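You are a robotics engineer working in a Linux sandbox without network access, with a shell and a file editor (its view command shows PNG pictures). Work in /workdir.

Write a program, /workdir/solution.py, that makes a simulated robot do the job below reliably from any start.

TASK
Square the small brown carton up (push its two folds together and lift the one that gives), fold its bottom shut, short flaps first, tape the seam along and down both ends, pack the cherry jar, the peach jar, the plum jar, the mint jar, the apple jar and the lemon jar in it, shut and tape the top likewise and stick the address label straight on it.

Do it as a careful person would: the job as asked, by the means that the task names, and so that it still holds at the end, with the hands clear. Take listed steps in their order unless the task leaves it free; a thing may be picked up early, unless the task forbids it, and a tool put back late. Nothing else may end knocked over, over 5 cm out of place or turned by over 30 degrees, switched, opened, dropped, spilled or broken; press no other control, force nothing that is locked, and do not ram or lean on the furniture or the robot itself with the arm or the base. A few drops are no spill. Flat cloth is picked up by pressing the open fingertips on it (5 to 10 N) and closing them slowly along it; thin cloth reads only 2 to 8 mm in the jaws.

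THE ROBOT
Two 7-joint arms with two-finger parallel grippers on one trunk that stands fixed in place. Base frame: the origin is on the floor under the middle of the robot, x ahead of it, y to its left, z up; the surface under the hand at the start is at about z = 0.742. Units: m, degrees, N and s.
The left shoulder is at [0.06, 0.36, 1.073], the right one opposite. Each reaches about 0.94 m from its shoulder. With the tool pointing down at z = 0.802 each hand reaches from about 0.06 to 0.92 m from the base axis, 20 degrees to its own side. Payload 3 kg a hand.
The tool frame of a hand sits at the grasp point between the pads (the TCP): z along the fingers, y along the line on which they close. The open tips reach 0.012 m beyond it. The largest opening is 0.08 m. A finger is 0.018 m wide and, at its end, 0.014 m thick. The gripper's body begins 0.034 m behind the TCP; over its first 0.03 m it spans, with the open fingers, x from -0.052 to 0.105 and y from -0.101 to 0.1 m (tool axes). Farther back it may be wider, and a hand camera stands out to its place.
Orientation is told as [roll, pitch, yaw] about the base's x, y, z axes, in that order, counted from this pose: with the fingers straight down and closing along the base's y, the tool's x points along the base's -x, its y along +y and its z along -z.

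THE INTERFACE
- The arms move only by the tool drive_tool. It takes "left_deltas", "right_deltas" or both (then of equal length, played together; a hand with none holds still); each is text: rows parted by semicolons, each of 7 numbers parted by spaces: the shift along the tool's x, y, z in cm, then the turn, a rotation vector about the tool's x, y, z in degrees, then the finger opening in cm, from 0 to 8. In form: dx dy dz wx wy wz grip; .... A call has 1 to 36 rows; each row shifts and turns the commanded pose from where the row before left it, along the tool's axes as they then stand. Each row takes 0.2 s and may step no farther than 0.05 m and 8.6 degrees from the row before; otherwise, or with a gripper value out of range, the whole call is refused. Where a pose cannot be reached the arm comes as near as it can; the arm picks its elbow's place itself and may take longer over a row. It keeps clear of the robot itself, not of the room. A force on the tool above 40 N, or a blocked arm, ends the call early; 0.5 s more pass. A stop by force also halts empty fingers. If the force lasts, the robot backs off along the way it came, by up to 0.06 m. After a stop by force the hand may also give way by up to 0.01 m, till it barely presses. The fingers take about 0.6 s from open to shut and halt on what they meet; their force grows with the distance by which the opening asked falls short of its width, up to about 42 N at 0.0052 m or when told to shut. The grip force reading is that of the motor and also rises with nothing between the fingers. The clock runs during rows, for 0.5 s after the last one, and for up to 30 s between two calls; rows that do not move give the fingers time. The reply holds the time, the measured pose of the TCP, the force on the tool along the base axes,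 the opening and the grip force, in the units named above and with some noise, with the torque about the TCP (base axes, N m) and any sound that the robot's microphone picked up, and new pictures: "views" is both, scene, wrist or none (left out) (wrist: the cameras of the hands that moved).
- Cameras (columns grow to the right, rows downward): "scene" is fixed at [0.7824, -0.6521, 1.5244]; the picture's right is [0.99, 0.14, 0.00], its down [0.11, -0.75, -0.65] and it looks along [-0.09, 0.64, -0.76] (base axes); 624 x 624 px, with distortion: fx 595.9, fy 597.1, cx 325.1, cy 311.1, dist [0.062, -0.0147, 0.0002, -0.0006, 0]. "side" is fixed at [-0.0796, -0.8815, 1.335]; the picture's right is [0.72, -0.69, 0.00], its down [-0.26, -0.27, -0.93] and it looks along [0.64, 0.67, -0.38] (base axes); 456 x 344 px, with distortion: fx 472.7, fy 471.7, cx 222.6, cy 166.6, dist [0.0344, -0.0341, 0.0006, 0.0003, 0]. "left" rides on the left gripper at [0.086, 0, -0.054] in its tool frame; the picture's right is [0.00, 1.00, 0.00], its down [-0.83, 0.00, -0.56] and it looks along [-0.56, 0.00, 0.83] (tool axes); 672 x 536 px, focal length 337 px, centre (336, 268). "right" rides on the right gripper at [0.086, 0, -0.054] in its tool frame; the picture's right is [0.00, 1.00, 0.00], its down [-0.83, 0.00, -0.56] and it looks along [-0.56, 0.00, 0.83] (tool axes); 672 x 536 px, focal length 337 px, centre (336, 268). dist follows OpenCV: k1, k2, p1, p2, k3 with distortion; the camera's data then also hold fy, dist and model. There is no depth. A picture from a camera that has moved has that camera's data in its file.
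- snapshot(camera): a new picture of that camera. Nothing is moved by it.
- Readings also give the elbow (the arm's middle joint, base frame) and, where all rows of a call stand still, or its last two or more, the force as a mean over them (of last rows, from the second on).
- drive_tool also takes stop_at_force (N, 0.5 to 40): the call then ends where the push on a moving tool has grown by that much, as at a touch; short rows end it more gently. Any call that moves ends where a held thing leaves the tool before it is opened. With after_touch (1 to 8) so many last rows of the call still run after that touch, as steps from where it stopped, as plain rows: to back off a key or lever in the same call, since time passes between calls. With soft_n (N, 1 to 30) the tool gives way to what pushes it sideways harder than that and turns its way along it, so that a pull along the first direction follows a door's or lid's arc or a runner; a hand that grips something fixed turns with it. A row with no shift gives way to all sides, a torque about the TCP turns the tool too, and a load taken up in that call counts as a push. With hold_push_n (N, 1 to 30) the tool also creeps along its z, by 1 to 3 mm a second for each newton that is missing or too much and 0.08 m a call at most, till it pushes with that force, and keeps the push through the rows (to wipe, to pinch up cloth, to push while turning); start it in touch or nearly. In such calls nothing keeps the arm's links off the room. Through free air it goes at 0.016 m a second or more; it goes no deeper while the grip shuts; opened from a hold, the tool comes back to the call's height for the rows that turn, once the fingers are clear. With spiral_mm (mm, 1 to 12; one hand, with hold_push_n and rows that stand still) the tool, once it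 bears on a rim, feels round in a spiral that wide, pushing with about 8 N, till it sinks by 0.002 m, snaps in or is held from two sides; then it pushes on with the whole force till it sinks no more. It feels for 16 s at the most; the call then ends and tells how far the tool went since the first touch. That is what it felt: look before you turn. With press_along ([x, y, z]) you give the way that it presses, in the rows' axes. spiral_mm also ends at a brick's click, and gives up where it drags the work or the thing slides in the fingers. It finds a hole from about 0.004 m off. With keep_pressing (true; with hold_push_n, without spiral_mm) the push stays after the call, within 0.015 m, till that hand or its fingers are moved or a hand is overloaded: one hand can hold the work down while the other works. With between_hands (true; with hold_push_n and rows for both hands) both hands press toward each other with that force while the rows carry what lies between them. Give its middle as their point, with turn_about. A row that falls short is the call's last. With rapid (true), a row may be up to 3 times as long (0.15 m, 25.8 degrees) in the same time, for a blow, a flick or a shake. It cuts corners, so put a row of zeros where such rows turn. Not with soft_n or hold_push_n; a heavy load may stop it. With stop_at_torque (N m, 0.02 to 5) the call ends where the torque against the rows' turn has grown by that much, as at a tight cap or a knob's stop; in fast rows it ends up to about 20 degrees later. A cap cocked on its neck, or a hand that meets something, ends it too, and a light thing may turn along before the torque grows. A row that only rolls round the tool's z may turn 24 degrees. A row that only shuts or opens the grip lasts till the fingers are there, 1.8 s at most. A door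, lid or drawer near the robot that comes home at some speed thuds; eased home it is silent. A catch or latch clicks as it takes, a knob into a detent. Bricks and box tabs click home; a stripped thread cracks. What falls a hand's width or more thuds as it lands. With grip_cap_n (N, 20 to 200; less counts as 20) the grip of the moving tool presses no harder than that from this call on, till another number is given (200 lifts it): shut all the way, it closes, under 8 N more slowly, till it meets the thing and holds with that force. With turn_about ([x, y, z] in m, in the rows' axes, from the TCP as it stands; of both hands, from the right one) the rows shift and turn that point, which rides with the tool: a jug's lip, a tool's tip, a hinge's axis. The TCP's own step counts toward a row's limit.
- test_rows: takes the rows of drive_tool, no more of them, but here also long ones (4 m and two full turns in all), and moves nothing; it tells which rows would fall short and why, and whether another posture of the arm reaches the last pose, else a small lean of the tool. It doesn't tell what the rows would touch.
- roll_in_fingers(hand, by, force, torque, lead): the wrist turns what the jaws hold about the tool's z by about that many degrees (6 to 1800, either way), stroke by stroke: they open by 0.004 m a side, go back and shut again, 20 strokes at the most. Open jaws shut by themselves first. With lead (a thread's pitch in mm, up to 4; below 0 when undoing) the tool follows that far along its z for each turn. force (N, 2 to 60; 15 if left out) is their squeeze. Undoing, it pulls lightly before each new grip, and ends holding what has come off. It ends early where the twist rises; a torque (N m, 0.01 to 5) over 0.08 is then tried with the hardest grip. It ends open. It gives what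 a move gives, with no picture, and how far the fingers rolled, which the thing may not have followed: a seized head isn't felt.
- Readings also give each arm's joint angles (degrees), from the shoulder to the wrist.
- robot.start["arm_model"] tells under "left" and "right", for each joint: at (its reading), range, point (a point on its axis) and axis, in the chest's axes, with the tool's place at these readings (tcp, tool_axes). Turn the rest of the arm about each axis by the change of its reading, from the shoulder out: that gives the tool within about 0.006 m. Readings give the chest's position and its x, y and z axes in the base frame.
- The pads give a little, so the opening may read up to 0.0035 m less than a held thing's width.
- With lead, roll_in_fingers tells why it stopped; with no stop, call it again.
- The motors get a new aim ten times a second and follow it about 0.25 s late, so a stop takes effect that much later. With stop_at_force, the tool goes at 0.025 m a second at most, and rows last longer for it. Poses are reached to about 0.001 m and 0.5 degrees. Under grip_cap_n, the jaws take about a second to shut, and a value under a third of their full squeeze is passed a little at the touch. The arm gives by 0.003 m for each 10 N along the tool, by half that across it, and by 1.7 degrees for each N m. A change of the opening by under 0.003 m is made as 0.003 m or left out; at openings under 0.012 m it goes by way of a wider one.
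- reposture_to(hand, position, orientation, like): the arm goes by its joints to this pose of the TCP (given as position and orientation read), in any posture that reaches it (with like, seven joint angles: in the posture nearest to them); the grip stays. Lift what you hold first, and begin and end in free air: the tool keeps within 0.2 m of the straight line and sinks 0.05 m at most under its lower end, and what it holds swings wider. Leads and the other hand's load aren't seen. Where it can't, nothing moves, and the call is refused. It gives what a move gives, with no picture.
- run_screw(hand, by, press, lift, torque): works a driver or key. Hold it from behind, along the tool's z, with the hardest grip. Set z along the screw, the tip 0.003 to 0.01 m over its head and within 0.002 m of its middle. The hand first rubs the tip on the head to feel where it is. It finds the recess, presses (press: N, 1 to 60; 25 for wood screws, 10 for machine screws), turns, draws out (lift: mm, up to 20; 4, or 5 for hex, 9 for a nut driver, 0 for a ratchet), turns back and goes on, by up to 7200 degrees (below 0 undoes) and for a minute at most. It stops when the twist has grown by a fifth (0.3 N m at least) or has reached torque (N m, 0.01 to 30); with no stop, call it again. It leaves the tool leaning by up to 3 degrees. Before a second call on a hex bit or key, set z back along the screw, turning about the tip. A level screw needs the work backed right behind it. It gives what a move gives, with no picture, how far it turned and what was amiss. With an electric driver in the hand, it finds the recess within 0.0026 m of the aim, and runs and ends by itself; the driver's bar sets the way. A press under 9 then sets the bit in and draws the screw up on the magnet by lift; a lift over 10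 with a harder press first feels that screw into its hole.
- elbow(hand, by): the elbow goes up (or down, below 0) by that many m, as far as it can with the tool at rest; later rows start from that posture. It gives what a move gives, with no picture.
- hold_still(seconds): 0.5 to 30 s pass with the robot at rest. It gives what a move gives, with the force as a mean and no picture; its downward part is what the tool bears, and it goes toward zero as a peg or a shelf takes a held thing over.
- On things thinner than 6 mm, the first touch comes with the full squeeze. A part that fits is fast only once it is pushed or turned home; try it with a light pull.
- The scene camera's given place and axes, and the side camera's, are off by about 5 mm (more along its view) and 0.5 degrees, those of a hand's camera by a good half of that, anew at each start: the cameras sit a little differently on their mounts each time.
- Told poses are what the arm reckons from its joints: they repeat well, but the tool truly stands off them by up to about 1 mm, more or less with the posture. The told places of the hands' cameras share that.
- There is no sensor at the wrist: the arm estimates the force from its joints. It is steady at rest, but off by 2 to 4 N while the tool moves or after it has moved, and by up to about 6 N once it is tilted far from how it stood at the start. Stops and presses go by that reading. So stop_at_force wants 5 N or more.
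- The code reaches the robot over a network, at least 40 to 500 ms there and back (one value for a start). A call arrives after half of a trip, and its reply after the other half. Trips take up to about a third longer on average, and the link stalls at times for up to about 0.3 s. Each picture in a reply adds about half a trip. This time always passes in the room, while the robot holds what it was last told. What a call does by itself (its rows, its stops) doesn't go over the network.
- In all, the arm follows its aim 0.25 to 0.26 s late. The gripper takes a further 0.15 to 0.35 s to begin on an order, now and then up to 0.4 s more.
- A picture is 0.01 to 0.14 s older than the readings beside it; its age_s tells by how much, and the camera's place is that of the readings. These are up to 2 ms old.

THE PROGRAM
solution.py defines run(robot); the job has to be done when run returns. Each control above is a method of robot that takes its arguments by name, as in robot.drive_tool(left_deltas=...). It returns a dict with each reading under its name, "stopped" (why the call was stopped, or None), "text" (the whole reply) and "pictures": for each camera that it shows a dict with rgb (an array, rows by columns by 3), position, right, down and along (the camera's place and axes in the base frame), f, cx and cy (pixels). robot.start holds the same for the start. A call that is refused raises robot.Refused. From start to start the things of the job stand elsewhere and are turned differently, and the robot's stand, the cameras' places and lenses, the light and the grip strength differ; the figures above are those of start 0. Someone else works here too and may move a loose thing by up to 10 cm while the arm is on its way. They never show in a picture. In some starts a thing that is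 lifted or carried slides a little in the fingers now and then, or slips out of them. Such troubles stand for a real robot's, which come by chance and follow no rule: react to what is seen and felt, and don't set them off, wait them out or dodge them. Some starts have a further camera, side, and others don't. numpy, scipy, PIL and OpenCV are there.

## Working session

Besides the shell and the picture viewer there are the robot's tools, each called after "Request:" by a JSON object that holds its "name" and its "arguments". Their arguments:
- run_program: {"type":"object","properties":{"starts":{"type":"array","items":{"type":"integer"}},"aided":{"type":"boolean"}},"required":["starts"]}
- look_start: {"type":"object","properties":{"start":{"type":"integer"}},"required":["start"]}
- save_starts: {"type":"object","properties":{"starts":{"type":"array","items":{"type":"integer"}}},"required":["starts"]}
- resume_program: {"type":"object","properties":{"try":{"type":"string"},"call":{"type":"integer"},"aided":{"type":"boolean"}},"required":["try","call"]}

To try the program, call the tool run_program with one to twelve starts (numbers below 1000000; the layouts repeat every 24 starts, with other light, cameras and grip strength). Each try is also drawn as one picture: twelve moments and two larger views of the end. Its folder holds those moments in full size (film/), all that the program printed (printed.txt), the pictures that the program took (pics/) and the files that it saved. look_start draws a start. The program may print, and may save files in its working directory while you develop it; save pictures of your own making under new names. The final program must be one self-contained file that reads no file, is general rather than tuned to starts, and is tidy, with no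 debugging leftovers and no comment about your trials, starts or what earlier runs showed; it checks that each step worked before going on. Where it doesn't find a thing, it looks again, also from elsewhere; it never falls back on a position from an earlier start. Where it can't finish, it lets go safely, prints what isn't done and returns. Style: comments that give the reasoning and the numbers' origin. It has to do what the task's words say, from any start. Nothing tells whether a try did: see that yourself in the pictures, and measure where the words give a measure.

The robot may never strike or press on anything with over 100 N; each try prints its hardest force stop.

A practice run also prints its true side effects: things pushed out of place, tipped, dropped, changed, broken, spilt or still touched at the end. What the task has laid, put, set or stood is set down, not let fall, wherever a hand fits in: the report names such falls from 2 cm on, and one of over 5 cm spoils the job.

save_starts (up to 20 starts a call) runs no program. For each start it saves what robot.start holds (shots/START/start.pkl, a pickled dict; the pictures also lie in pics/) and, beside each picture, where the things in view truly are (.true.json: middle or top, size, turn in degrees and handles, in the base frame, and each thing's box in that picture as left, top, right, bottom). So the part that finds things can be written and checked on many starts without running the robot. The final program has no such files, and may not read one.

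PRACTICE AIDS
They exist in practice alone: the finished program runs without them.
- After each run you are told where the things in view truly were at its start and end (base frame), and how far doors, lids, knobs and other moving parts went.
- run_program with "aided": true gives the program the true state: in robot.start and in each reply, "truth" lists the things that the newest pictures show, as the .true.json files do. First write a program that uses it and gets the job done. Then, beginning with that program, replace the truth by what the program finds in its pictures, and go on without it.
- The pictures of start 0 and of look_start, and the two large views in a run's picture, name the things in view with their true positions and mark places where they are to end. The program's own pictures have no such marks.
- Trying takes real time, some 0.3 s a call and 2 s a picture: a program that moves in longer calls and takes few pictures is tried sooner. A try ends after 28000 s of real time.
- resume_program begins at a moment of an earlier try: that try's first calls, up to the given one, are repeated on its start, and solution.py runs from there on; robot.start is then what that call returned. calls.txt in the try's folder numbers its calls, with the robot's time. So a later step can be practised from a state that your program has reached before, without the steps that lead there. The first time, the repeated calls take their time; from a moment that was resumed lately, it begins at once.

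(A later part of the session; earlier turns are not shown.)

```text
truly, at the start (base frame, m): small brown carton middle [0.701, 0.035, 0.744], turned -79.0 degrees; cherry jar middle [0.632, 0.225, 0.77], turned 98.0 degrees; small brown carton inside top [0.663, 0.028, 0.82], turned -79.0 degrees; peach jar middle [0.735, 0.199, 0.77], turned -99.0 degrees; plum jar middle [0.849, 0.212, 0.77], turned -92.0 degrees; mint jar middle [0.652, -0.318, 0.77], turned 21.0 degrees; apple jar middle [0.614, -0.409, 0.77], turned -122.0 degrees; lemon jar middle [0.577, -0.25, 0.77], turned -69.0 degrees; address label middle [0.846, -0.38, 0.817], turned -102.0 degrees; small brown carton left bottom flap middle [0.617, 0.05, 0.75], turned to 0.0 degrees (shut 90.0, open 0.0); small brown carton front bottom flap middle [0.619, 0.019, 0.744], turned to 0.0 degrees (shut 90.0, open 0.0); small brown carton left wall middle [0.696, 0.065, 0.75], turned to 2.0 degrees (shut 90.0, open 0.0); small brown carton right bottom flap middle [0.658, -0.157, 0.746], turned to -0.0 degrees (shut 90.0, open 0.0); small brown carton back bottom flap middle [0.648, -0.128, 0.753], turned to 0.0 degrees (shut 90.0, open 0.0); small brown carton left top flap middle [0.774, 0.081, 0.75], turned to 0.0 degrees (shut 90.0, open 0.0); small brown carton front top flap middle [0.784, 0.052, 0.744], turned to 0.0 degrees (shut 90.0, open 0.0)
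truly, at the end (base frame, m): small brown carton middle [0.651, -0.043, 0.789], turned -158.0 degrees; cherry jar middle [0.629, 0.004, 0.773], turned 120.0 degrees; small brown carton inside top [0.622, 0.028, 0.75], turned -158.0 degrees; peach jar middle [0.611, 0.055, 0.773], turned -113.0 degrees; plum jar middle [0.649, 0.096, 0.777], turned 32.0 degrees; mint jar middle [0.671, 0.035, 0.777], turned 38.0 degrees; apple jar middle [0.589, -0.038, 0.777], turned 78.0 degrees; lemon jar middle [0.566, 0.023, 0.777], turned 105.0 degrees; address label middle [0.636, -0.001, 0.837], turned -68.0 degrees; small brown carton back top flap middle [0.606, 0.064, 0.835], turned to 90.2 degrees (shut 90.0, open 0.0); small brown carton back wall middle [0.592, 0.099, 0.789], turned to 90.7 degrees (shut 90.0, open 0.0); small brown carton left top flap middle [0.685, 0.053, 0.831], turned to 89.9 degrees (shut 90.0, open 0.0); small brown carton right top flap middle [0.558, 0.003, 0.831], turned to 89.9 degrees (shut 90.0, open 0.0); small brown carton front top flap middle [0.637, -0.007, 0.835], turned to 90.2 degrees (shut 90.0, open 0.0); small brown carton back bottom flap middle [0.606, 0.064, 0.744], turned to 90.0 degrees (shut 90.0, open 0.0); small brown carton left wall middle [0.72, 0.068, 0.789], turned to 89.3 degrees (shut 90.0, open 0.0)
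truly, parts that move: small brown carton left bottom flap turns from 90 (shut) to 0 (open) degrees: 0 at the start, 0 to 110.6 on the way, 89.7 at the end; small brown carton front bottom flap turns from 90 (shut) to 0 (open) degrees: 0 at the start, -149.7 to 90.3 on the way, 90 at the end; small brown carton left wall turns from 90 (shut) to 0 (open) degrees: 2 at the start, 2 to 135 on the way, 89.3 at the end; small brown carton right bottom flap turns from 90 (shut) to 0 (open) degrees: -0 at the start, -0 to 108 on the way, 89.7 at the end; small brown carton back bottom flap turns from 90 (shut) to 0 (open) degrees: 0 at the start, -148.4 to 90.3 on the way, 90 at the end; small brown carton left top flap turns from 90 (shut) to 0 (open) degrees: 0 at the start, -1 to 102 on the way, 89.9 at the end; small brown carton front top flap turns from 90 (shut) to 0 (open) degrees: 0 at the start, -149.6 to 90.3 on the way, 90.2 at the end; small brown carton right wall turns from 90 (shut) to 0 (open) degrees: 2 at the start, 2 to 135 on the way, 89.3 at the end

start 206: the program ran to its end; ended at 1095 s after 564 calls; force stops 0; side effects: none; picture: runs/110_start206/film.png
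truly, at the start (base frame, m): small brown carton middle [0.635, 0.198, 0.744], turned -80.0 degrees; cherry jar middle [0.614, 0.364, 0.77], turned 38.0 degrees; small brown carton inside top [0.596, 0.191, 0.82], turned -80.0 degrees; peach jar middle [0.7, 0.362, 0.77], turned -178.0 degrees; plum jar middle [0.796, 0.377, 0.77], turned -17.0 degrees; mint jar middle [0.678, -0.116, 0.77], turned -1.0 degrees; apple jar middle [0.596, -0.197, 0.77], turned -48.0 degrees; lemon jar middle [0.893, -0.171, 0.77], turned 74.0 degrees; address label middle [0.744, -0.228, 0.817], turned -95.0 degrees; small brown carton left bottom flap middle [0.551, 0.214, 0.75], turned to 0.0 degrees (shut 90.0, open 0.0); small brown carton left wall middle [0.63, 0.227, 0.75], turned to 2.0 degrees (shut 90.0, open 0.0); small brown carton front bottom flap middle [0.553, 0.183, 0.744], turned to 0.0 degrees (shut 90.0, open 0.0); small brown carton left top flap middle [0.709, 0.241, 0.75], turned to 0.0 degrees (shut 90.0, open 0.0); small brown carton front top flap middle [0.718, 0.212, 0.744], turned to 0.0 degrees (shut 90.0, open 0.0); small brown carton right bottom flap middle [0.587, 0.007, 0.746], turned to -0.0 degrees (shut 90.0, open 0.0); small brown carton back bottom flap middle [0.578, 0.036, 0.753], turned to 0.0 degrees (shut 90.0, open 0.0)
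truly, at the end (base frame, m): small brown carton middle [0.639, -0.017, 0.789], turned -160.0 degrees; cherry jar middle [0.62, 0.03, 0.773], turned -15.0 degrees; small brown carton inside top [0.613, 0.055, 0.75], turned -160.0 degrees; peach jar middle [0.601, 0.081, 0.773], turned 159.0 degrees; mint jar middle [0.662, 0.055, 0.777], turned 42.0 degrees; apple jar middle [0.581, -0.01, 0.777], turned 99.0 degrees; lemon jar middle [0.559, 0.051, 0.777], turned 144.0 degrees; address label middle [0.626, 0.023, 0.837], turned -70.0 degrees; label feeder middle [0.77, -0.231, 0.779], turned -95.0 degrees; small brown carton back wall middle [0.587, 0.128, 0.789], turned to 90.1 degrees (shut 90.0, open 0.0); small brown carton back top flap middle [0.6, 0.092, 0.835], turned to 90.1 degrees (shut 90.0, open 0.0); red tape gun middle [0.795, 0.5, 0.771], turned -3.0 degrees; small brown carton front top flap middle [0.626, 0.019, 0.835], turned to 90.1 degrees (shut 90.0, open 0.0); small brown carton right top flap middle [0.549, 0.032, 0.831], turned to 89.8 degrees (shut 90.0, open 0.0); small brown carton right wall middle [0.513, 0.019, 0.789], turned to 89.9 degrees (shut 90.0, open 0.0)
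truly, parts that move: small brown carton left bottom flap turns from 90 (shut) to 0 (open) degrees: 0 at the start, 0 to 108.7 on the way, 89.7 at the end; small brown carton left wall turns from 90 (shut) to 0 (open) degrees: 2 at the start, 2 to 135 on the way, 89.9 at the end; small brown carton front bottom flap turns from 90 (shut) to 0 (open) degrees: 0 at the start, -147.4 to 90.3 on the way, 90 at the end; small brown carton left top flap turns from 90 (shut) to 0 (open) degrees: 0 at the start, -1.1 to 103.8 on the way, 89.8 at the end; small brown carton front top flap turns from 90 (shut) to 0 (open) degrees: 0 at the start, -147.5 to 90.3 on the way, 90.1 at the end; small brown carton right bottom flap turns from 90 (shut) to 0 (open) degrees: -0 at the start, -0 to 110.6 on the way, 89.7 at the end; small brown carton back bottom flap turns from 90 (shut) to 0 (open) degrees: 0 at the start, -149.5 to 90.3 on the way, 90 at the end; small brown carton right wall turns from 90 (shut) to 0 (open) degrees: 2 at the start, 2 to 135 on the way, 89.9 at the end

start 207: the program ran to its end; ended at 1181 s after 573 calls; force stops 0; side effects: none; picture: runs/110_start207/film.png
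truly, at the start (base frame, m): small brown carton middle [0.716, 0.075, 0.744], turned -98.0 degrees; cherry jar middle [0.644, 0.244, 0.77], turned -100.0 degrees; small brown carton inside top [0.677, 0.081, 0.82], turned -98.0 degrees; peach jar middle [0.715, 0.25, 0.77], turned -105.0 degrees; plum jar middle [0.807, 0.246, 0.77], turned -125.0 degrees; mint jar middle [0.658, -0.206, 0.77], turned 28.0 degrees; apple jar middle [0.616, -0.326, 0.77], turned 69.0 degrees; lemon jar middle [0.793, -0.223, 0.77], turned -15.0 degrees; address label middle [0.76, -0.345, 0.817], turned -90.0 degrees; small brown carton left bottom flap middle [0.642, 0.116, 0.75], turned to 0.0 degrees (shut 90.0, open 0.0); small brown carton front bottom flap middle [0.633, 0.087, 0.744], turned to 0.0 degrees (shut 90.0, open 0.0); small brown carton right bottom flap middle [0.611, -0.092, 0.746], turned to -0.0 degrees (shut 90.0, open 0.0); small brown carton back bottom flap middle [0.612, -0.061, 0.753], turned to 0.0 degrees (shut 90.0, open 0.0); small brown carton left wall middle [0.721, 0.105, 0.75], turned to 2.0 degrees (shut 90.0, open 0.0); small brown carton right wall middle [0.691, -0.104, 0.746], turned to 2.0 degrees (shut 90.0, open 0.0); small brown carton back wall middle [0.695, -0.074, 0.753], turned to 178.0 degrees (shut 90.0, open 0.0)
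truly, at the end (base frame, m): small brown carton middle [0.639, -0.048, 0.789], turned -161.0 degrees; peach jar middle [0.606, 0.052, 0.773], turned -126.0 degrees; plum jar middle [0.645, 0.091, 0.777], turned -59.0 degrees; mint jar middle [0.664, 0.029, 0.777], turned 11.0 degrees; apple jar middle [0.585, -0.036, 0.777], turned -82.0 degrees; lemon jar middle [0.564, 0.026, 0.777], turned -119.0 degrees; address label middle [0.626, -0.007, 0.837], turned -70.0 degrees; label feeder middle [0.786, -0.345, 0.779], turned -90.0 degrees; small brown carton back top flap middle [0.6, 0.061, 0.835], turned to 90.1 degrees (shut 90.0, open 0.0); small brown carton back wall middle [0.587, 0.097, 0.789], turned to 90.6 degrees (shut 90.0, open 0.0); small brown carton left top flap middle [0.678, 0.047, 0.831], turned to 89.8 degrees (shut 90.0, open 0.0); small brown carton front top flap middle [0.627, -0.012, 0.835], turned to 90.1 degrees (shut 90.0, open 0.0); small brown carton right top flap middle [0.548, 0.002, 0.831], turned to 89.8 degrees (shut 90.0, open 0.0); red tape gun middle [0.818, 0.405, 0.771], turned 7.0 degrees; small brown carton right wall middle [0.512, -0.011, 0.789], turned to 89.4 degrees (shut 90.0, open 0.0)
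truly, parts that move: small brown carton left bottom flap turns from 90 (shut) to 0 (open) degrees: 0 at the start, 0 to 109 on the way, 89.7 at the end; small brown carton front bottom flap turns from 90 (shut) to 0 (open) degrees: 0 at the start, -147.8 to 90.3 on the way, 90 at the end; small brown carton right bottom flap turns from 90 (shut) to 0 (open) degrees: -0 at the start, -0 to 109.8 on the way, 89.7 at the end; small brown carton back bottom flap turns from 90 (shut) to 0 (open) degrees: 0 at the start, -150.6 to 90.4 on the way, 90 at the end; small brown carton left wall turns from 90 (shut) to 0 (open) degrees: 2 at the start, 2 to 135 on the way, 89.4 at the end; small brown carton right wall turns from 90 (shut) to 0 (open) degrees: 2 at the start, 2 to 135 on the way, 89.4 at the end; small brown carton back wall turns from 90 (shut) to 0 (open) degrees: 178 at the start, 45 to 178 on the way, 90.6 at the end; small brown carton left top flap turns from 90 (shut) to 0 (open) degrees: 0 at the start, -1.1 to 104.4 on the way, 89.8 at the end

start 208: the program ran to its end; ended at 1004 s after 559 calls; force stops 0; side effects: none; picture: runs/110_start208/film.png
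truly, at the start (base frame, m): small brown carton middle [0.662, 0.195, 0.744], turned -73.0 degrees; cherry jar middle [0.611, 0.385, 0.77], turned -68.0 degrees; small brown carton inside top [0.624, 0.183, 0.82], turned -73.0 degrees; peach jar middle [0.686, 0.349, 0.77], turned -83.0 degrees; plum jar middle [0.812, 0.409, 0.77], turned -103.0 degrees; mint jar middle [0.704, -0.116, 0.77], turned -131.0 degrees; apple jar middle [0.601, -0.138, 0.77], turned 55.0 degrees; lemon jar middle [0.596, -0.259, 0.77], turned -133.0 degrees; address label middle [0.759, -0.227, 0.817], turned -88.0 degrees; small brown carton back bottom flap middle [0.626, 0.027, 0.753], turned to 0.0 degrees (shut 90.0, open 0.0); small brown carton right bottom flap middle [0.639, 0.0, 0.746], turned to -0.0 degrees (shut 90.0, open 0.0); small brown carton left wall middle [0.653, 0.224, 0.75], turned to 2.0 degrees (shut 90.0, open 0.0); small brown carton left bottom flap middle [0.576, 0.2, 0.75], turned to 0.0 degrees (shut 90.0, open 0.0); small brown carton back wall middle [0.706, 0.052, 0.753], turned to 178.0 degrees (shut 90.0, open 0.0); small brown carton right wall middle [0.715, 0.023, 0.746], turned to 2.0 degrees (shut 90.0, open 0.0); small brown carton left top flap middle [0.729, 0.248, 0.75], turned to 0.0 degrees (shut 90.0, open 0.0)
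truly, at the end (base frame, m): small brown carton middle [0.627, -0.022, 0.789], turned -164.0 degrees; small brown carton inside top [0.606, 0.052, 0.75], turned -164.0 degrees; plum jar middle [0.641, 0.115, 0.777], turned -130.0 degrees; mint jar middle [0.66, 0.053, 0.777], turned 95.0 degrees; apple jar middle [0.575, -0.006, 0.777], turned -175.0 degrees; lemon jar middle [0.557, 0.056, 0.777], turned 52.0 degrees; address label middle [0.616, 0.018, 0.837], turned -75.0 degrees; label feeder middle [0.785, -0.226, 0.779], turned -88.0 degrees; small brown carton back wall middle [0.585, 0.126, 0.789], turned to 90.3 degrees (shut 90.0, open 0.0); red tape gun middle [0.772, 0.524, 0.771], turned -2.0 degrees; small brown carton back top flap middle [0.595, 0.089, 0.835], turned to 90.2 degrees (shut 90.0, open 0.0); small brown carton front top flap middle [0.616, 0.015, 0.835], turned to 90.2 degrees (shut 90.0, open 0.0); small brown carton right top flap middle [0.54, 0.034, 0.831], turned to 89.9 degrees (shut 90.0, open 0.0)
truly, parts that move: small brown carton back bottom flap turns from 90 (shut) to 0 (open) degrees: 0 at the start, -149.5 to 90.4 on the way, 90 at the end; small brown carton right bottom flap turns from 90 (shut) to 0 (open) degrees: -0 at the start, -0 to 109.8 on the way, 89.7 at the end; small brown carton left wall turns from 90 (shut) to 0 (open) degrees: 2 at the start, 2 to 135 on the way, 89.7 at the end; small brown carton left bottom flap turns from 90 (shut) to 0 (open) degrees: 0 at the start, 0 to 109.3 on the way, 89.7 at the end; small brown carton back wall turns from 90 (shut) to 0 (open) degrees: 178 at the start, 45 to 178 on the way, 90.3 at the end; small brown carton right wall turns from 90 (shut) to 0 (open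) degrees: 2 at the start, 2 to 135 on the way, 89.7 at the end; small brown carton left top flap turns from 90 (shut) to 0 (open) degrees: 0 at the start, -1.3 to 103.6 on the way, 89.9 at the end; small brown carton front top flap turns from 90 (shut) to 0 (open) degrees: 0 at the start, -147.7 to 90.3 on the way, 90.2 at the end

start 209: the program ran to its end; ended at 994 s after 552 calls; force stops 0; side effects: none; picture: runs/110_start209/film.png
truly, at the start (base frame, m): cherry jar middle [0.639, 0.272, 0.77], turned -168.0 degrees; small brown carton inside top [0.679, 0.108, 0.82], turned -98.0 degrees; peach jar middle [0.741, 0.273, 0.77], turned -76.0 degrees; plum jar middle [0.837, 0.29, 0.77], turned -90.0 degrees; mint jar middle [0.673, -0.331, 0.77], turned 56.0 degrees; apple jar middle [0.716, -0.208, 0.77], turned -52.0 degrees; lemon jar middle [0.797, -0.214, 0.77], turned -20.0 degrees; address label middle [0.836, -0.332, 0.817], turned -91.0 degrees; small brown carton left bottom flap middle [0.643, 0.143, 0.75], turned to 0.0 degrees (shut 90.0, open 0.0); small brown carton front bottom flap middle [0.636, 0.114, 0.744], turned to 0.0 degrees (shut 90.0, open 0.0); small brown carton left wall middle [0.723, 0.133, 0.75], turned to 2.0 degrees (shut 90.0, open 0.0); small brown carton right bottom flap middle [0.615, -0.065, 0.746], turned to -0.0 degrees (shut 90.0, open 0.0); small brown carton back bottom flap middle [0.616, -0.035, 0.753], turned to 0.0 degrees (shut 90.0, open 0.0); small brown carton right wall middle [0.695, -0.076, 0.746], turned to 2.0 degrees (shut 90.0, open 0.0); small brown carton left top flap middle [0.802, 0.122, 0.75], turned to 0.0 degrees (shut 90.0, open 0.0); small brown carton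 back wall middle [0.699, -0.046, 0.753], turned to 178.0 degrees (shut 90.0, open 0.0)
truly, at the end (base frame, m): small brown carton middle [0.638, -0.045, 0.789], turned -159.0 degrees; cherry jar middle [0.622, 0.002, 0.773], turned -158.0 degrees; peach jar middle [0.602, 0.052, 0.773], turned -98.0 degrees; plum jar middle [0.64, 0.09, 0.777], turned -25.0 degrees; mint jar middle [0.664, 0.029, 0.777], turned 75.0 degrees; apple jar middle [0.585, -0.038, 0.777], turned 102.0 degrees; lemon jar middle [0.563, 0.023, 0.777], turned -168.0 degrees; address label middle [0.623, -0.005, 0.837], turned -69.0 degrees; small brown carton back top flap middle [0.598, 0.063, 0.835], turned to 90.2 degrees (shut 90.0, open 0.0); small brown carton back wall middle [0.584, 0.099, 0.789], turned to 90.2 degrees (shut 90.0, open 0.0); small brown carton left top flap middle [0.676, 0.051, 0.831], turned to 89.8 degrees (shut 90.0, open 0.0); small brown carton front top flap middle [0.625, -0.009, 0.835], turned to 90.2 degrees (shut 90.0, open 0.0); small brown carton right top flap middle [0.547, 0.003, 0.831], turned to 89.8 degrees (shut 90.0, open 0.0); red tape gun middle [0.818, 0.426, 0.771], turned 13.0 degrees; small brown carton right wall middle [0.511, -0.01, 0.789], turned to 89.8 degrees (shut 90.0, open 0.0)
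truly, parts that move: small brown carton left bottom flap turns from 90 (shut) to 0 (open) degrees: 0 at the start, 0 to 108.3 on the way, 89.7 at the end; small brown carton front bottom flap turns from 90 (shut) to 0 (open) degrees: 0 at the start, -147.5 to 90.3 on the way, 90 at the end; small brown carton left wall turns from 90 (shut) to 0 (open) degrees: 2 at the start, 2 to 135 on the way, 89.8 at the end; small brown carton right bottom flap turns from 90 (shut) to 0 (open) degrees: -0 at the start, -0 to 109.9 on the way, 89.7 at the end; small brown carton back bottom flap turns from 90 (shut) to 0 (open) degrees: 0 at the start, -150.6 to 90.3 on the way, 90 at the end; small brown carton right wall turns from 90 (shut) to 0 (open) degrees: 2 at the start, 2 to 135 on the way, 89.8 at the end; small brown carton left top flap turns from 90 (shut) to 0 (open) degrees: 0 at the start, -1.2 to 103.1 on the way, 89.8 at the end; small brown carton back wall turns from 90 (shut) to 0 (open) degrees: 178 at the start, 45 to 178 on the way, 90.2 at the end

start 210: the program ran to its end; ended at 1062 s after 580 calls; force stops 0; side effects: none; picture: runs/110_start210/film.png
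truly, at the start (base frame, m): small brown carton middle [0.71, 0.195, 0.744], turned -90.0 degrees; cherry jar middle [0.604, 0.365, 0.77], turned 150.0 degrees; small brown carton inside top [0.67, 0.195, 0.82], turned -90.0 degrees; peach jar middle [0.727, 0.365, 0.77], turned -98.0 degrees; plum jar middle [0.809, 0.365, 0.77], turned -91.0 degrees; mint jar middle [0.887, -0.178, 0.77], turned 158.0 degrees; apple jar middle [0.645, -0.244, 0.77], turned 108.0 degrees; lemon jar middle [0.569, -0.163, 0.77], turned 123.0 degrees; address label middle [0.76, -0.245, 0.817], turned -90.0 degrees; label feeder middle [0.786, -0.245, 0.779], turned -90.0 degrees; small brown carton left bottom flap middle [0.63, 0.225, 0.75], turned to 0.0 degrees (shut 90.0, open 0.0); small brown carton front bottom flap middle [0.626, 0.195, 0.744], turned to 0.0 degrees (shut 90.0, open 0.0); small brown carton right bottom flap middle [0.63, 0.015, 0.746], turned to -0.0 degrees (shut 90.0, open 0.0); small brown carton right wall middle [0.71, 0.014, 0.746], turned to 2.0 degrees (shut 90.0, open 0.0); small brown carton back bottom flap middle [0.626, 0.045, 0.753], turned to 0.0 degrees (shut 90.0, open 0.0); small brown carton left wall middle [0.71, 0.225, 0.75], turned to 2.0 degrees (shut 90.0, open 0.0)
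truly, at the end (base frame, m): small brown carton middle [0.625, -0.044, 0.789], turned -165.0 degrees; cherry jar middle [0.612, 0.005, 0.773], turned 47.0 degrees; peach jar middle [0.598, 0.057, 0.773], turned -174.0 degrees; plum jar middle [0.64, 0.093, 0.777], turned -74.0 degrees; mint jar middle [0.658, 0.03, 0.777], turned 40.0 degrees; address label middle [0.614, -0.002, 0.837], turned -74.0 degrees; label feeder middle [0.786, -0.245, 0.779], turned -90.0 degrees; red tape gun middle [0.763, 0.496, 0.771], turned 8.0 degrees; small brown carton back wall middle [0.585, 0.104, 0.789], turned to 89.7 degrees (shut 90.0, open 0.0); small brown carton back top flap middle [0.595, 0.068, 0.835], turned to 90.2 degrees (shut 90.0, open 0.0); small brown carton front top flap middle [0.615, -0.007, 0.835], turned to 90.2 degrees (shut 90.0, open 0.0); small brown carton right top flap middle [0.539, 0.012, 0.831], turned to 89.8 degrees (shut 90.0, open 0.0)
truly, parts that move: small brown carton left bottom flap turns from 90 (shut) to 0 (open) degrees: 0 at the start, 0 to 109 on the way, 89.7 at the end; small brown carton front bottom flap turns from 90 (shut) to 0 (open) degrees: 0 at the start, -147.7 to 90.3 on the way, 90 at the end; small brown carton right bottom flap turns from 90 (shut) to 0 (open) degrees: -0 at the start, -0 to 109.6 on the way, 89.7 at the end; small brown carton right wall turns from 90 (shut) to 0 (open) degrees: 2 at the start, 2 to 135 on the way, 90.3 at the end; small brown carton back bottom flap turns from 90 (shut) to 0 (open) degrees: 0 at the start, -150.3 to 90.3 on the way, 90 at the end; small brown carton left wall turns from 90 (shut) to 0 (open) degrees: 2 at the start, 2 to 135 on the way, 90.3 at the end; small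 brown carton left top flap turns from 90 (shut) to 0 (open) degrees: 0 at the start, -1.1 to 103.4 on the way, 89.8 at the end; small brown carton back wall turns from 90 (shut) to 0 (open) degrees: 178 at the start, 45 to 178 on the way, 89.7 at the end
```

```bash
cd /workdir; ./L -s 110 "TROUBLE|CRASH|END"; ./L 110_start201 | tail -40
```

```text
# 110_start199
== END OK t 1273
# 110_start200
== END OK t 1120
# 110_start201
== TROUBLE the jars cannot be cleared away ['square_up:1336', 'clear_the_table:1166']
# 110_start202
== TROUBLE the apple jar lies where there is no room for the hand ['pack:1752', 'get_in:1767', 'carry:1181', 'stand_up:1213']
# 110_start203
== END OK t 1214
# 110_start204
== END OK t 988
# 110_start205
== END OK t 946
# 110_start206
== END OK t 1095
# 110_start207
== END OK t 1181
# 110_start208
== END OK t 1004
# 110_start209
== END OK t 994
# 110_start210
== END OK t 1062
== STEP 0 find the things (call 0, t 0)
1 survey:1017 RP |l 0.605,0.307,1.068 lag 0.0,0.0,0.0 F 0,0,-0 g80.0/0 q6,0,0,119,0,61,6 
2 survey:1017 RP |r 0.593,-0.193,0.984 lag 0.0,0.1,0.0 F 0,0,0 g80.0/0 q12,8,5,122,-1,50,18 
  LOC survey:1019 lying_outline 0.6422 0.0243 -2.1 [] share 0.74
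      TRUTH ctn [0.648, 0.1, 0.744] y-93.0 t0 ribo -0 riwa 2 bawa 178 babo 0 rito -0 bato 0
3 survey:1022  |l 0.700,0.229,1.050 lag 0.0,-0.1,0.4 F 1,0,-0 g80.0/0 q9,19,3,96,-1,65,12 |r 0.700,-0.221,1.050 lag 0.0,-0.7,-0.4 F -1,-1,-1 g80.0/0 q9,20,3,95,-1,65,13 
6 survey:1022  |l 0.679,0.229,1.050 lag -0.5,-0.4,-0.5 F -0,-1,0 g80.0/0 q8,31,3,75,3,95,11 |r 0.680,-0.221,1.050 lag 0.0,0.0,-0.5 F -1,0,-2 g80.0/0 q8,32,4,74,2,96,12 
9 survey:1022  |l 0.700,0.274,1.041 lag -0.1,-0.5,0.6 F 0,-1,-1 g80.0/0 q1,20,12,96,-20,69,-70 |r 0.700,-0.265,1.040 lag -0.5,0.3,0.0 F -2,1,-0 g80.0/0 q2,21,12,95,-20,69,-68 
  LOC read_room:1040 lying_outline 0.6434 0.0260 -2.4 [] share 0.74
      TRUTH box 0.6440 0.0250 0.7480 psi 87.3 age 4 ctn [0.648, 0.1, 0.744] y-93.0 t0 rito -0 leto 0 lewa 2 frto 0 lebo 0
  LOC read_room:1041 gun_outline 0.6663 0.4141 1.6 [0.016] share 0.84
  LOC read_room:1042 label_outline 0.7524 -0.3485 1.4 [] share 0.99
  LOC read_room:1043 leaflet_outline 0.8686 0.0279 -2.2 [] share 0.85
    TRUTH box 0.6440 0.0250 0.7480 psi 87.3 age 5 ctn [0.648, 0.1, 0.744] y-93.0 t0 rito -0 leto 0 lewa 2 frto 0 lebo 0
    cherr 0.590,0.269,0.770 peach 0.663,0.275,0.770 plum  0.792,0.258,0.770 mint  0.653,-0.221,0.770 apple 0.621,-0.304,0.770 lemon 0.728,-0.206,0.770 addre 0.754,-0.350,0.817 y-89.0 t0 red t 0.669,0.413,0.771 y2.0 t0
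    room 0.7780000000000002 -0.42774674155743464 0.5902532584425663 work [ 0.846  0.02  20.   ] mounts [ 0.002   0.0012 -0.0015 -0.1924  0.196  -0.0288] [ 0.0007  0.0002 -0.0053 -0.125   0.0465  0.0156] jars che [0.5895 0.2697] pe
== STEP 1 square the carton up (call 13, t 10)
== TROUBLE the jars cannot be cleared away ['square_up:1336', 'clear_the_table:1166']
    TRUTH box 0.6440 0.0250 0.7480 psi 87.3 age 6 ctn [0.648, 0.1, 0.744] y-93.0 t0 rito -0 leto 0 lewa 2 frto 0 lebo 0
    cherr 0.590,0.269,0.770 peach 0.663,0.275,0.770 plum  0.792,0.258,0.770 mint  0.653,-0.221,0.770 apple 0.621,-0.304,0.770 lemon 0.728,-0.206,0.770 addre 0.754,-0.350,0.817 y-89.0 t0 red t 0.669,0.413,0.771 y2.0 t0
```

```bash
cd /workdir; ./L 110_start202 | tail -60; wc src/*.py
```

```text
316 pack_jar:1810  |l 0.602,0.049,0.811 lag 0.6,0.8,0.0 F 1,-2,-0 g45.1/41 q37,35,-8,110,8,35,-5 
317 pack_jar:1811  |l 0.602,0.049,0.806 lag 0.6,0.6,1.4 F -1,-0,5 g45.1/41 q37,36,-7,110,8,35,-5 
318 pack_jar:1814  |l 0.602,0.049,0.805 lag 0.6,0.7,0.1 F -0,-2,2 g54.0/0 q37,36,-7,110,8,35,-5 
319 pack_jar:1815  |l 0.603,0.049,0.830 lag 1.0,1.1,0.4 F 1,-1,1 g54.0/0 q37,33,-8,110,7,37,-4 
320 pack_jar:1821  |l 0.611,0.024,0.945 lag 0.6,0.8,0.0 F 0,-1,1 g64.1/0 q39,25,-8,104,4,52,-1 
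321 take_jar:1261  |l 0.611,0.023,0.945 lag 0.6,0.5,0.1 F 0,-1,1 g64.1/0 q39,25,-8,104,4,52,-1 
322 swing_to:1255  |l 0.783,0.356,0.932 lag 0.7,0.2,0.1 F -1,-2,1 g64.1/0 q15,38,-18,88,14,52,-8 
323 take_jar:1268  |l 0.783,0.356,0.858 lag 0.9,0.6,0.2 F 1,-1,1 g64.1/0 q15,44,-18,88,17,45,-10 
  JARS plu -1.7,0.5
325 lift_jar:1288  |l 0.783,0.357,0.802 lag 1.4,0.8,-0.4 F 1,-0,1 g64.1/0 q13,50,-16,87,18,40,-10 
326 lift_jar:1289  |l 0.783,0.357,0.802 lag 1.3,0.7,-0.2 F 0,-0,1 g44.7/41 q13,50,-16,87,18,40,-10 
327 lift_jar:1291  |l 0.782,0.357,0.822 lag 0.6,0.8,0.2 F 0,-0,0 g44.7/41 q14,48,-16,88,18,42,-10 
328 pack_jar:1807  |l 0.782,0.357,0.932 lag 1.1,0.2,0.0 F 1,-1,1 g44.7/41 q15,38,-18,88,14,52,-8 
329 swing_to:1255  |l 0.595,0.199,0.944 lag 0.7,0.9,-0.5 F -1,-1,1 g44.7/41 q42,11,-25,127,2,39,36 
330 pack_jar:1809  |l 0.655,0.054,0.894 lag 2.1,0.2,-0.2 F -0,-2,1 g44.7/41 q43,32,-17,102,7,43,44 
331 pack_jar:1810  |l 0.654,0.054,0.813 lag 1.9,0.4,-1.1 F 2,-2,0 g44.7/41 q43,41,-16,102,11,36,42 
332 pack_jar:1811  |l 0.655,0.055,0.809 lag 2.3,0.7,0.8 F 2,-1,2 g44.7/41 q42,42,-16,102,11,35,42 
333 pack_jar:1814  |l 0.654,0.055,0.807 lag 1.8,0.8,-0.6 F 2,-1,-0 g54.7/0 q42,42,-16,102,11,35,42 
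334 pack_jar:1815  |l 0.654,0.055,0.833 lag 1.7,0.7,-0.2 F 1,-0,-0 g54.7/0 q43,39,-16,102,10,37,42 
335 pack_jar:1817  |l 0.670,0.012,0.808 lag 1.5,0.5,0.0 F 1,-2,1 g0.0/32 q43,46,-15,92,11,40,45 
336 pack_jar:1818  |l 0.655,0.051,0.807 lag 1.3,0.2,-1.1 F -0,-1,2 g0.0/32 q42,42,-15,101,11,35,42 
337 pack_jar:1819  |l 0.657,0.045,0.838 lag 1.2,0.5,-0.2 F 1,-0,1 g0.0/32 q43,39,-16,100,10,39,43 
338 pack_jar:1821  |l 0.650,0.037,0.944 lag 2.0,0.7,-0.3 F 0,-0,1 g64.3/0 q45,29,-18,100,6,49,46 
339 withdraw:1001  |l 0.650,0.037,0.980 lag 2.0,0.8,-0.4 F -0,-2,1 g64.3/0 q46,26,-18,99,5,53,47 
340 withdraw:1003 RP |l 0.520,0.400,1.070 lag -0.3,0.4,0.3 F -1,-2,1 g64.3/0 q-5,-15,-0,135,0,60,-5 
341 take_jar:1261  |r 0.520,-0.360,1.070 lag 0.1,-0.3,0.3 F -0,-0,2 g63.6/0 q2,-15,-2,135,-0,60,0 
342 swing_to:1255  |r 0.591,-0.236,0.932 lag -0.3,0.3,0.1 F 0,0,1 g63.6/0 q7,9,7,130,-8,37,52 
343 take_jar:1268  |r 0.591,-0.237,0.858 lag -0.2,-0.2,0.2 F -0,-2,0 g63.6/0 q8,18,5,131,-11,28,55 
  JARS lem 2.1,-1.7 min 1.4,-1.1
345 lift_jar:1288  |r 0.591,-0.238,0.802 lag -0.2,0.4,0.5 F 1,-0,1 g63.6/0 q9,26,3,130,-14,21,57 
346 lift_jar:1289  |r 0.591,-0.238,0.802 lag -0.1,0.4,0.2 F -0,-1,-0 g44.7/41 q10,26,3,130,-14,21,57 
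347 lift_jar:1291  |r 0.591,-0.238,0.822 lag -0.5,0.2,-0.2 F -1,-1,-2 g44.7/41 q9,23,4,130,-13,23,56 
348 pack_jar:1807  |r 0.591,-0.238,0.932 lag -0.3,-0.2,0.1 F -1,1,-2 g44.7/41 q8,9,6,130,-8,37,51 
349 swing_to:1255  |r 0.712,-0.121,0.945 lag -0.0,-0.1,0.3 F -3,-1,-1 g44.7/41 q5,31,17,96,-12,49,7 
350 pack_jar:1809  |r 0.663,0.026,0.895 lag -0.1,0.0,0.1 F -2,0,-2 g44.7/41 q19,40,17,90,-16,47,22 
351 pack_jar:1810  |r 0.662,0.025,0.814 lag -0.6,-0.5,-0.4 F -2,-1,-2 g44.7/41 q20,47,15,90,-18,40,23 
352 pack_jar:1811  |r 0.663,0.026,0.810 lag -0.3,-0.3,1.6 F -3,-0,2 g44.7/41 q20,48,14,90,-18,40,23 
353 pack_jar:1814  |r 0.662,0.025,0.808 lag -0.7,-0.4,-0.4 F -0,1,1 g54.7/0 q21,48,14,90,-18,40,23 
354 pack_jar:1815  |r 0.663,0.026,0.832 lag -0.3,-0.2,-0.6 F -0,1,-1 g54.7/0 q20,45,15,90,-17,42,23 
355 pack_jar:1821  |r 0.648,0.036,0.945 lag 0.0,-0.4,0.1 F -0,2,-2 g63.7/0 q20,34,18,91,-14,52,22 
356 take_jar:1261  |r 0.649,0.036,0.945 lag 0.2,-0.3,0.1 F -1,3,-1 g63.7/0 q20,34,18,91,-14,52,22 
357 swing_to:1255  |r 0.672,-0.212,0.932 lag -0.1,0.9,-0.4 F 0,0,1 g63.7/0 q7,22,7,112,-8,43,44 
358 take_jar:1268  |r 0.672,-0.214,0.858 lag -0.3,-0.5,-0.2 F -1,0,-1 g63.7/0 q8,29,6,113,-10,35,45 
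  JARS lem 1.7,-2.0 app 1.2,-1.8
360 lift_jar:1288  |r 0.672,-0.214,0.801 lag -0.5,-0.1,-0.6 F -0,-1,-0 g63.7/0 q9,36,4,112,-11,29,46 
361 lift_jar:1289  |r 0.672,-0.214,0.802 lag -0.6,-0.0,-0.4 F 1,0,1 g44.7/41 q9,36,4,112,-11,29,46 
362 lift_jar:1291  |r 0.672,-0.214,0.821 lag -0.5,-0.2,-0.7 F 0,-0,-1 g44.7/41 q9,33,5,112,-11,31,46 
363 pack_jar:1807  |r 0.672,-0.214,0.932 lag 0.0,-0.2,0.1 F 0,0,-0 g34.6/0 q8,22,6,112,-8,43,43 heard: thud STOP stopped in row 4 (right hand): the held thing left the tool; the commanded pose is now the measured one
364 look_below:1188  |r 0.671,-0.213,0.982 lag -0.8,0.6,0.2 F -0,-1,0 g79.8/0 q8,17,7,110,-7,49,42 
365 look_below:1190 RP |r 0.672,-0.214,1.012 lag -0.2,0.1,0.0 F -2,0,-0 g79.8/0 q16,17,-2,105,1,58,13 
  JARS lem 1.0,-1.0
367 look_below:1190 RP |r 0.672,-0.214,1.012 lag 0.3,0.0,0.4 F -1,-0,0 g79.8/0 q12,17,1,105,-0,58,-76 
  JARS lem 0.8,-0.6
369 look_below:1190 RP |r 0.672,-0.214,1.012 lag 0.3,-0.4,-0.1 F 0,0,1 g79.8/0 q19,17,-6,105,2,58,32 
  JARS lem 1.0,-1.0
371 look_below:1190 RP |r 0.672,-0.214,1.012 lag 0.3,0.4,0.2 F -0,-0,0 g79.8/0 q10,17,3,105,-1,58,-46 
  JARS lem 0.8,-0.6
== TROUBLE the apple jar lies where there is no room for the hand ['pack:1752', 'get_in:1767', 'carry:1181', 'stand_up:1213']
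    TRUTH box 0.6125 0.0240 0.7890 psi 20.2 age 0 ctn [0.641, -0.048, 0.789] y-160.0 t90 frbo 90 lewa 89 leto -1 frto -82 riwa 89 rito 1
    cherr 0.621,-0.002,0.774 peach 0.603,0.049,0.774 plum  0.644,0.088,0.777 mint  0.660,0.025,0.777 apple 0.641,-0.161,0.765 y28.0 t90 lemon 0.639,-0.287,0.770 addre 0.871,-0.216,0.817 y-63.0 t0 red t 0.646,0.465,0.771 y2.0 t0
   107    436   3036 src/a_base.py
   389   2888  20810 src/b_see.py
   211   1290  10727 src/c_arms.py
   119    970   7082 src/d_room.py
   141   1146   7168 src/e_poses.py
   981   6719  55646 src/f_job.py
  1948  13449 104469 total
```

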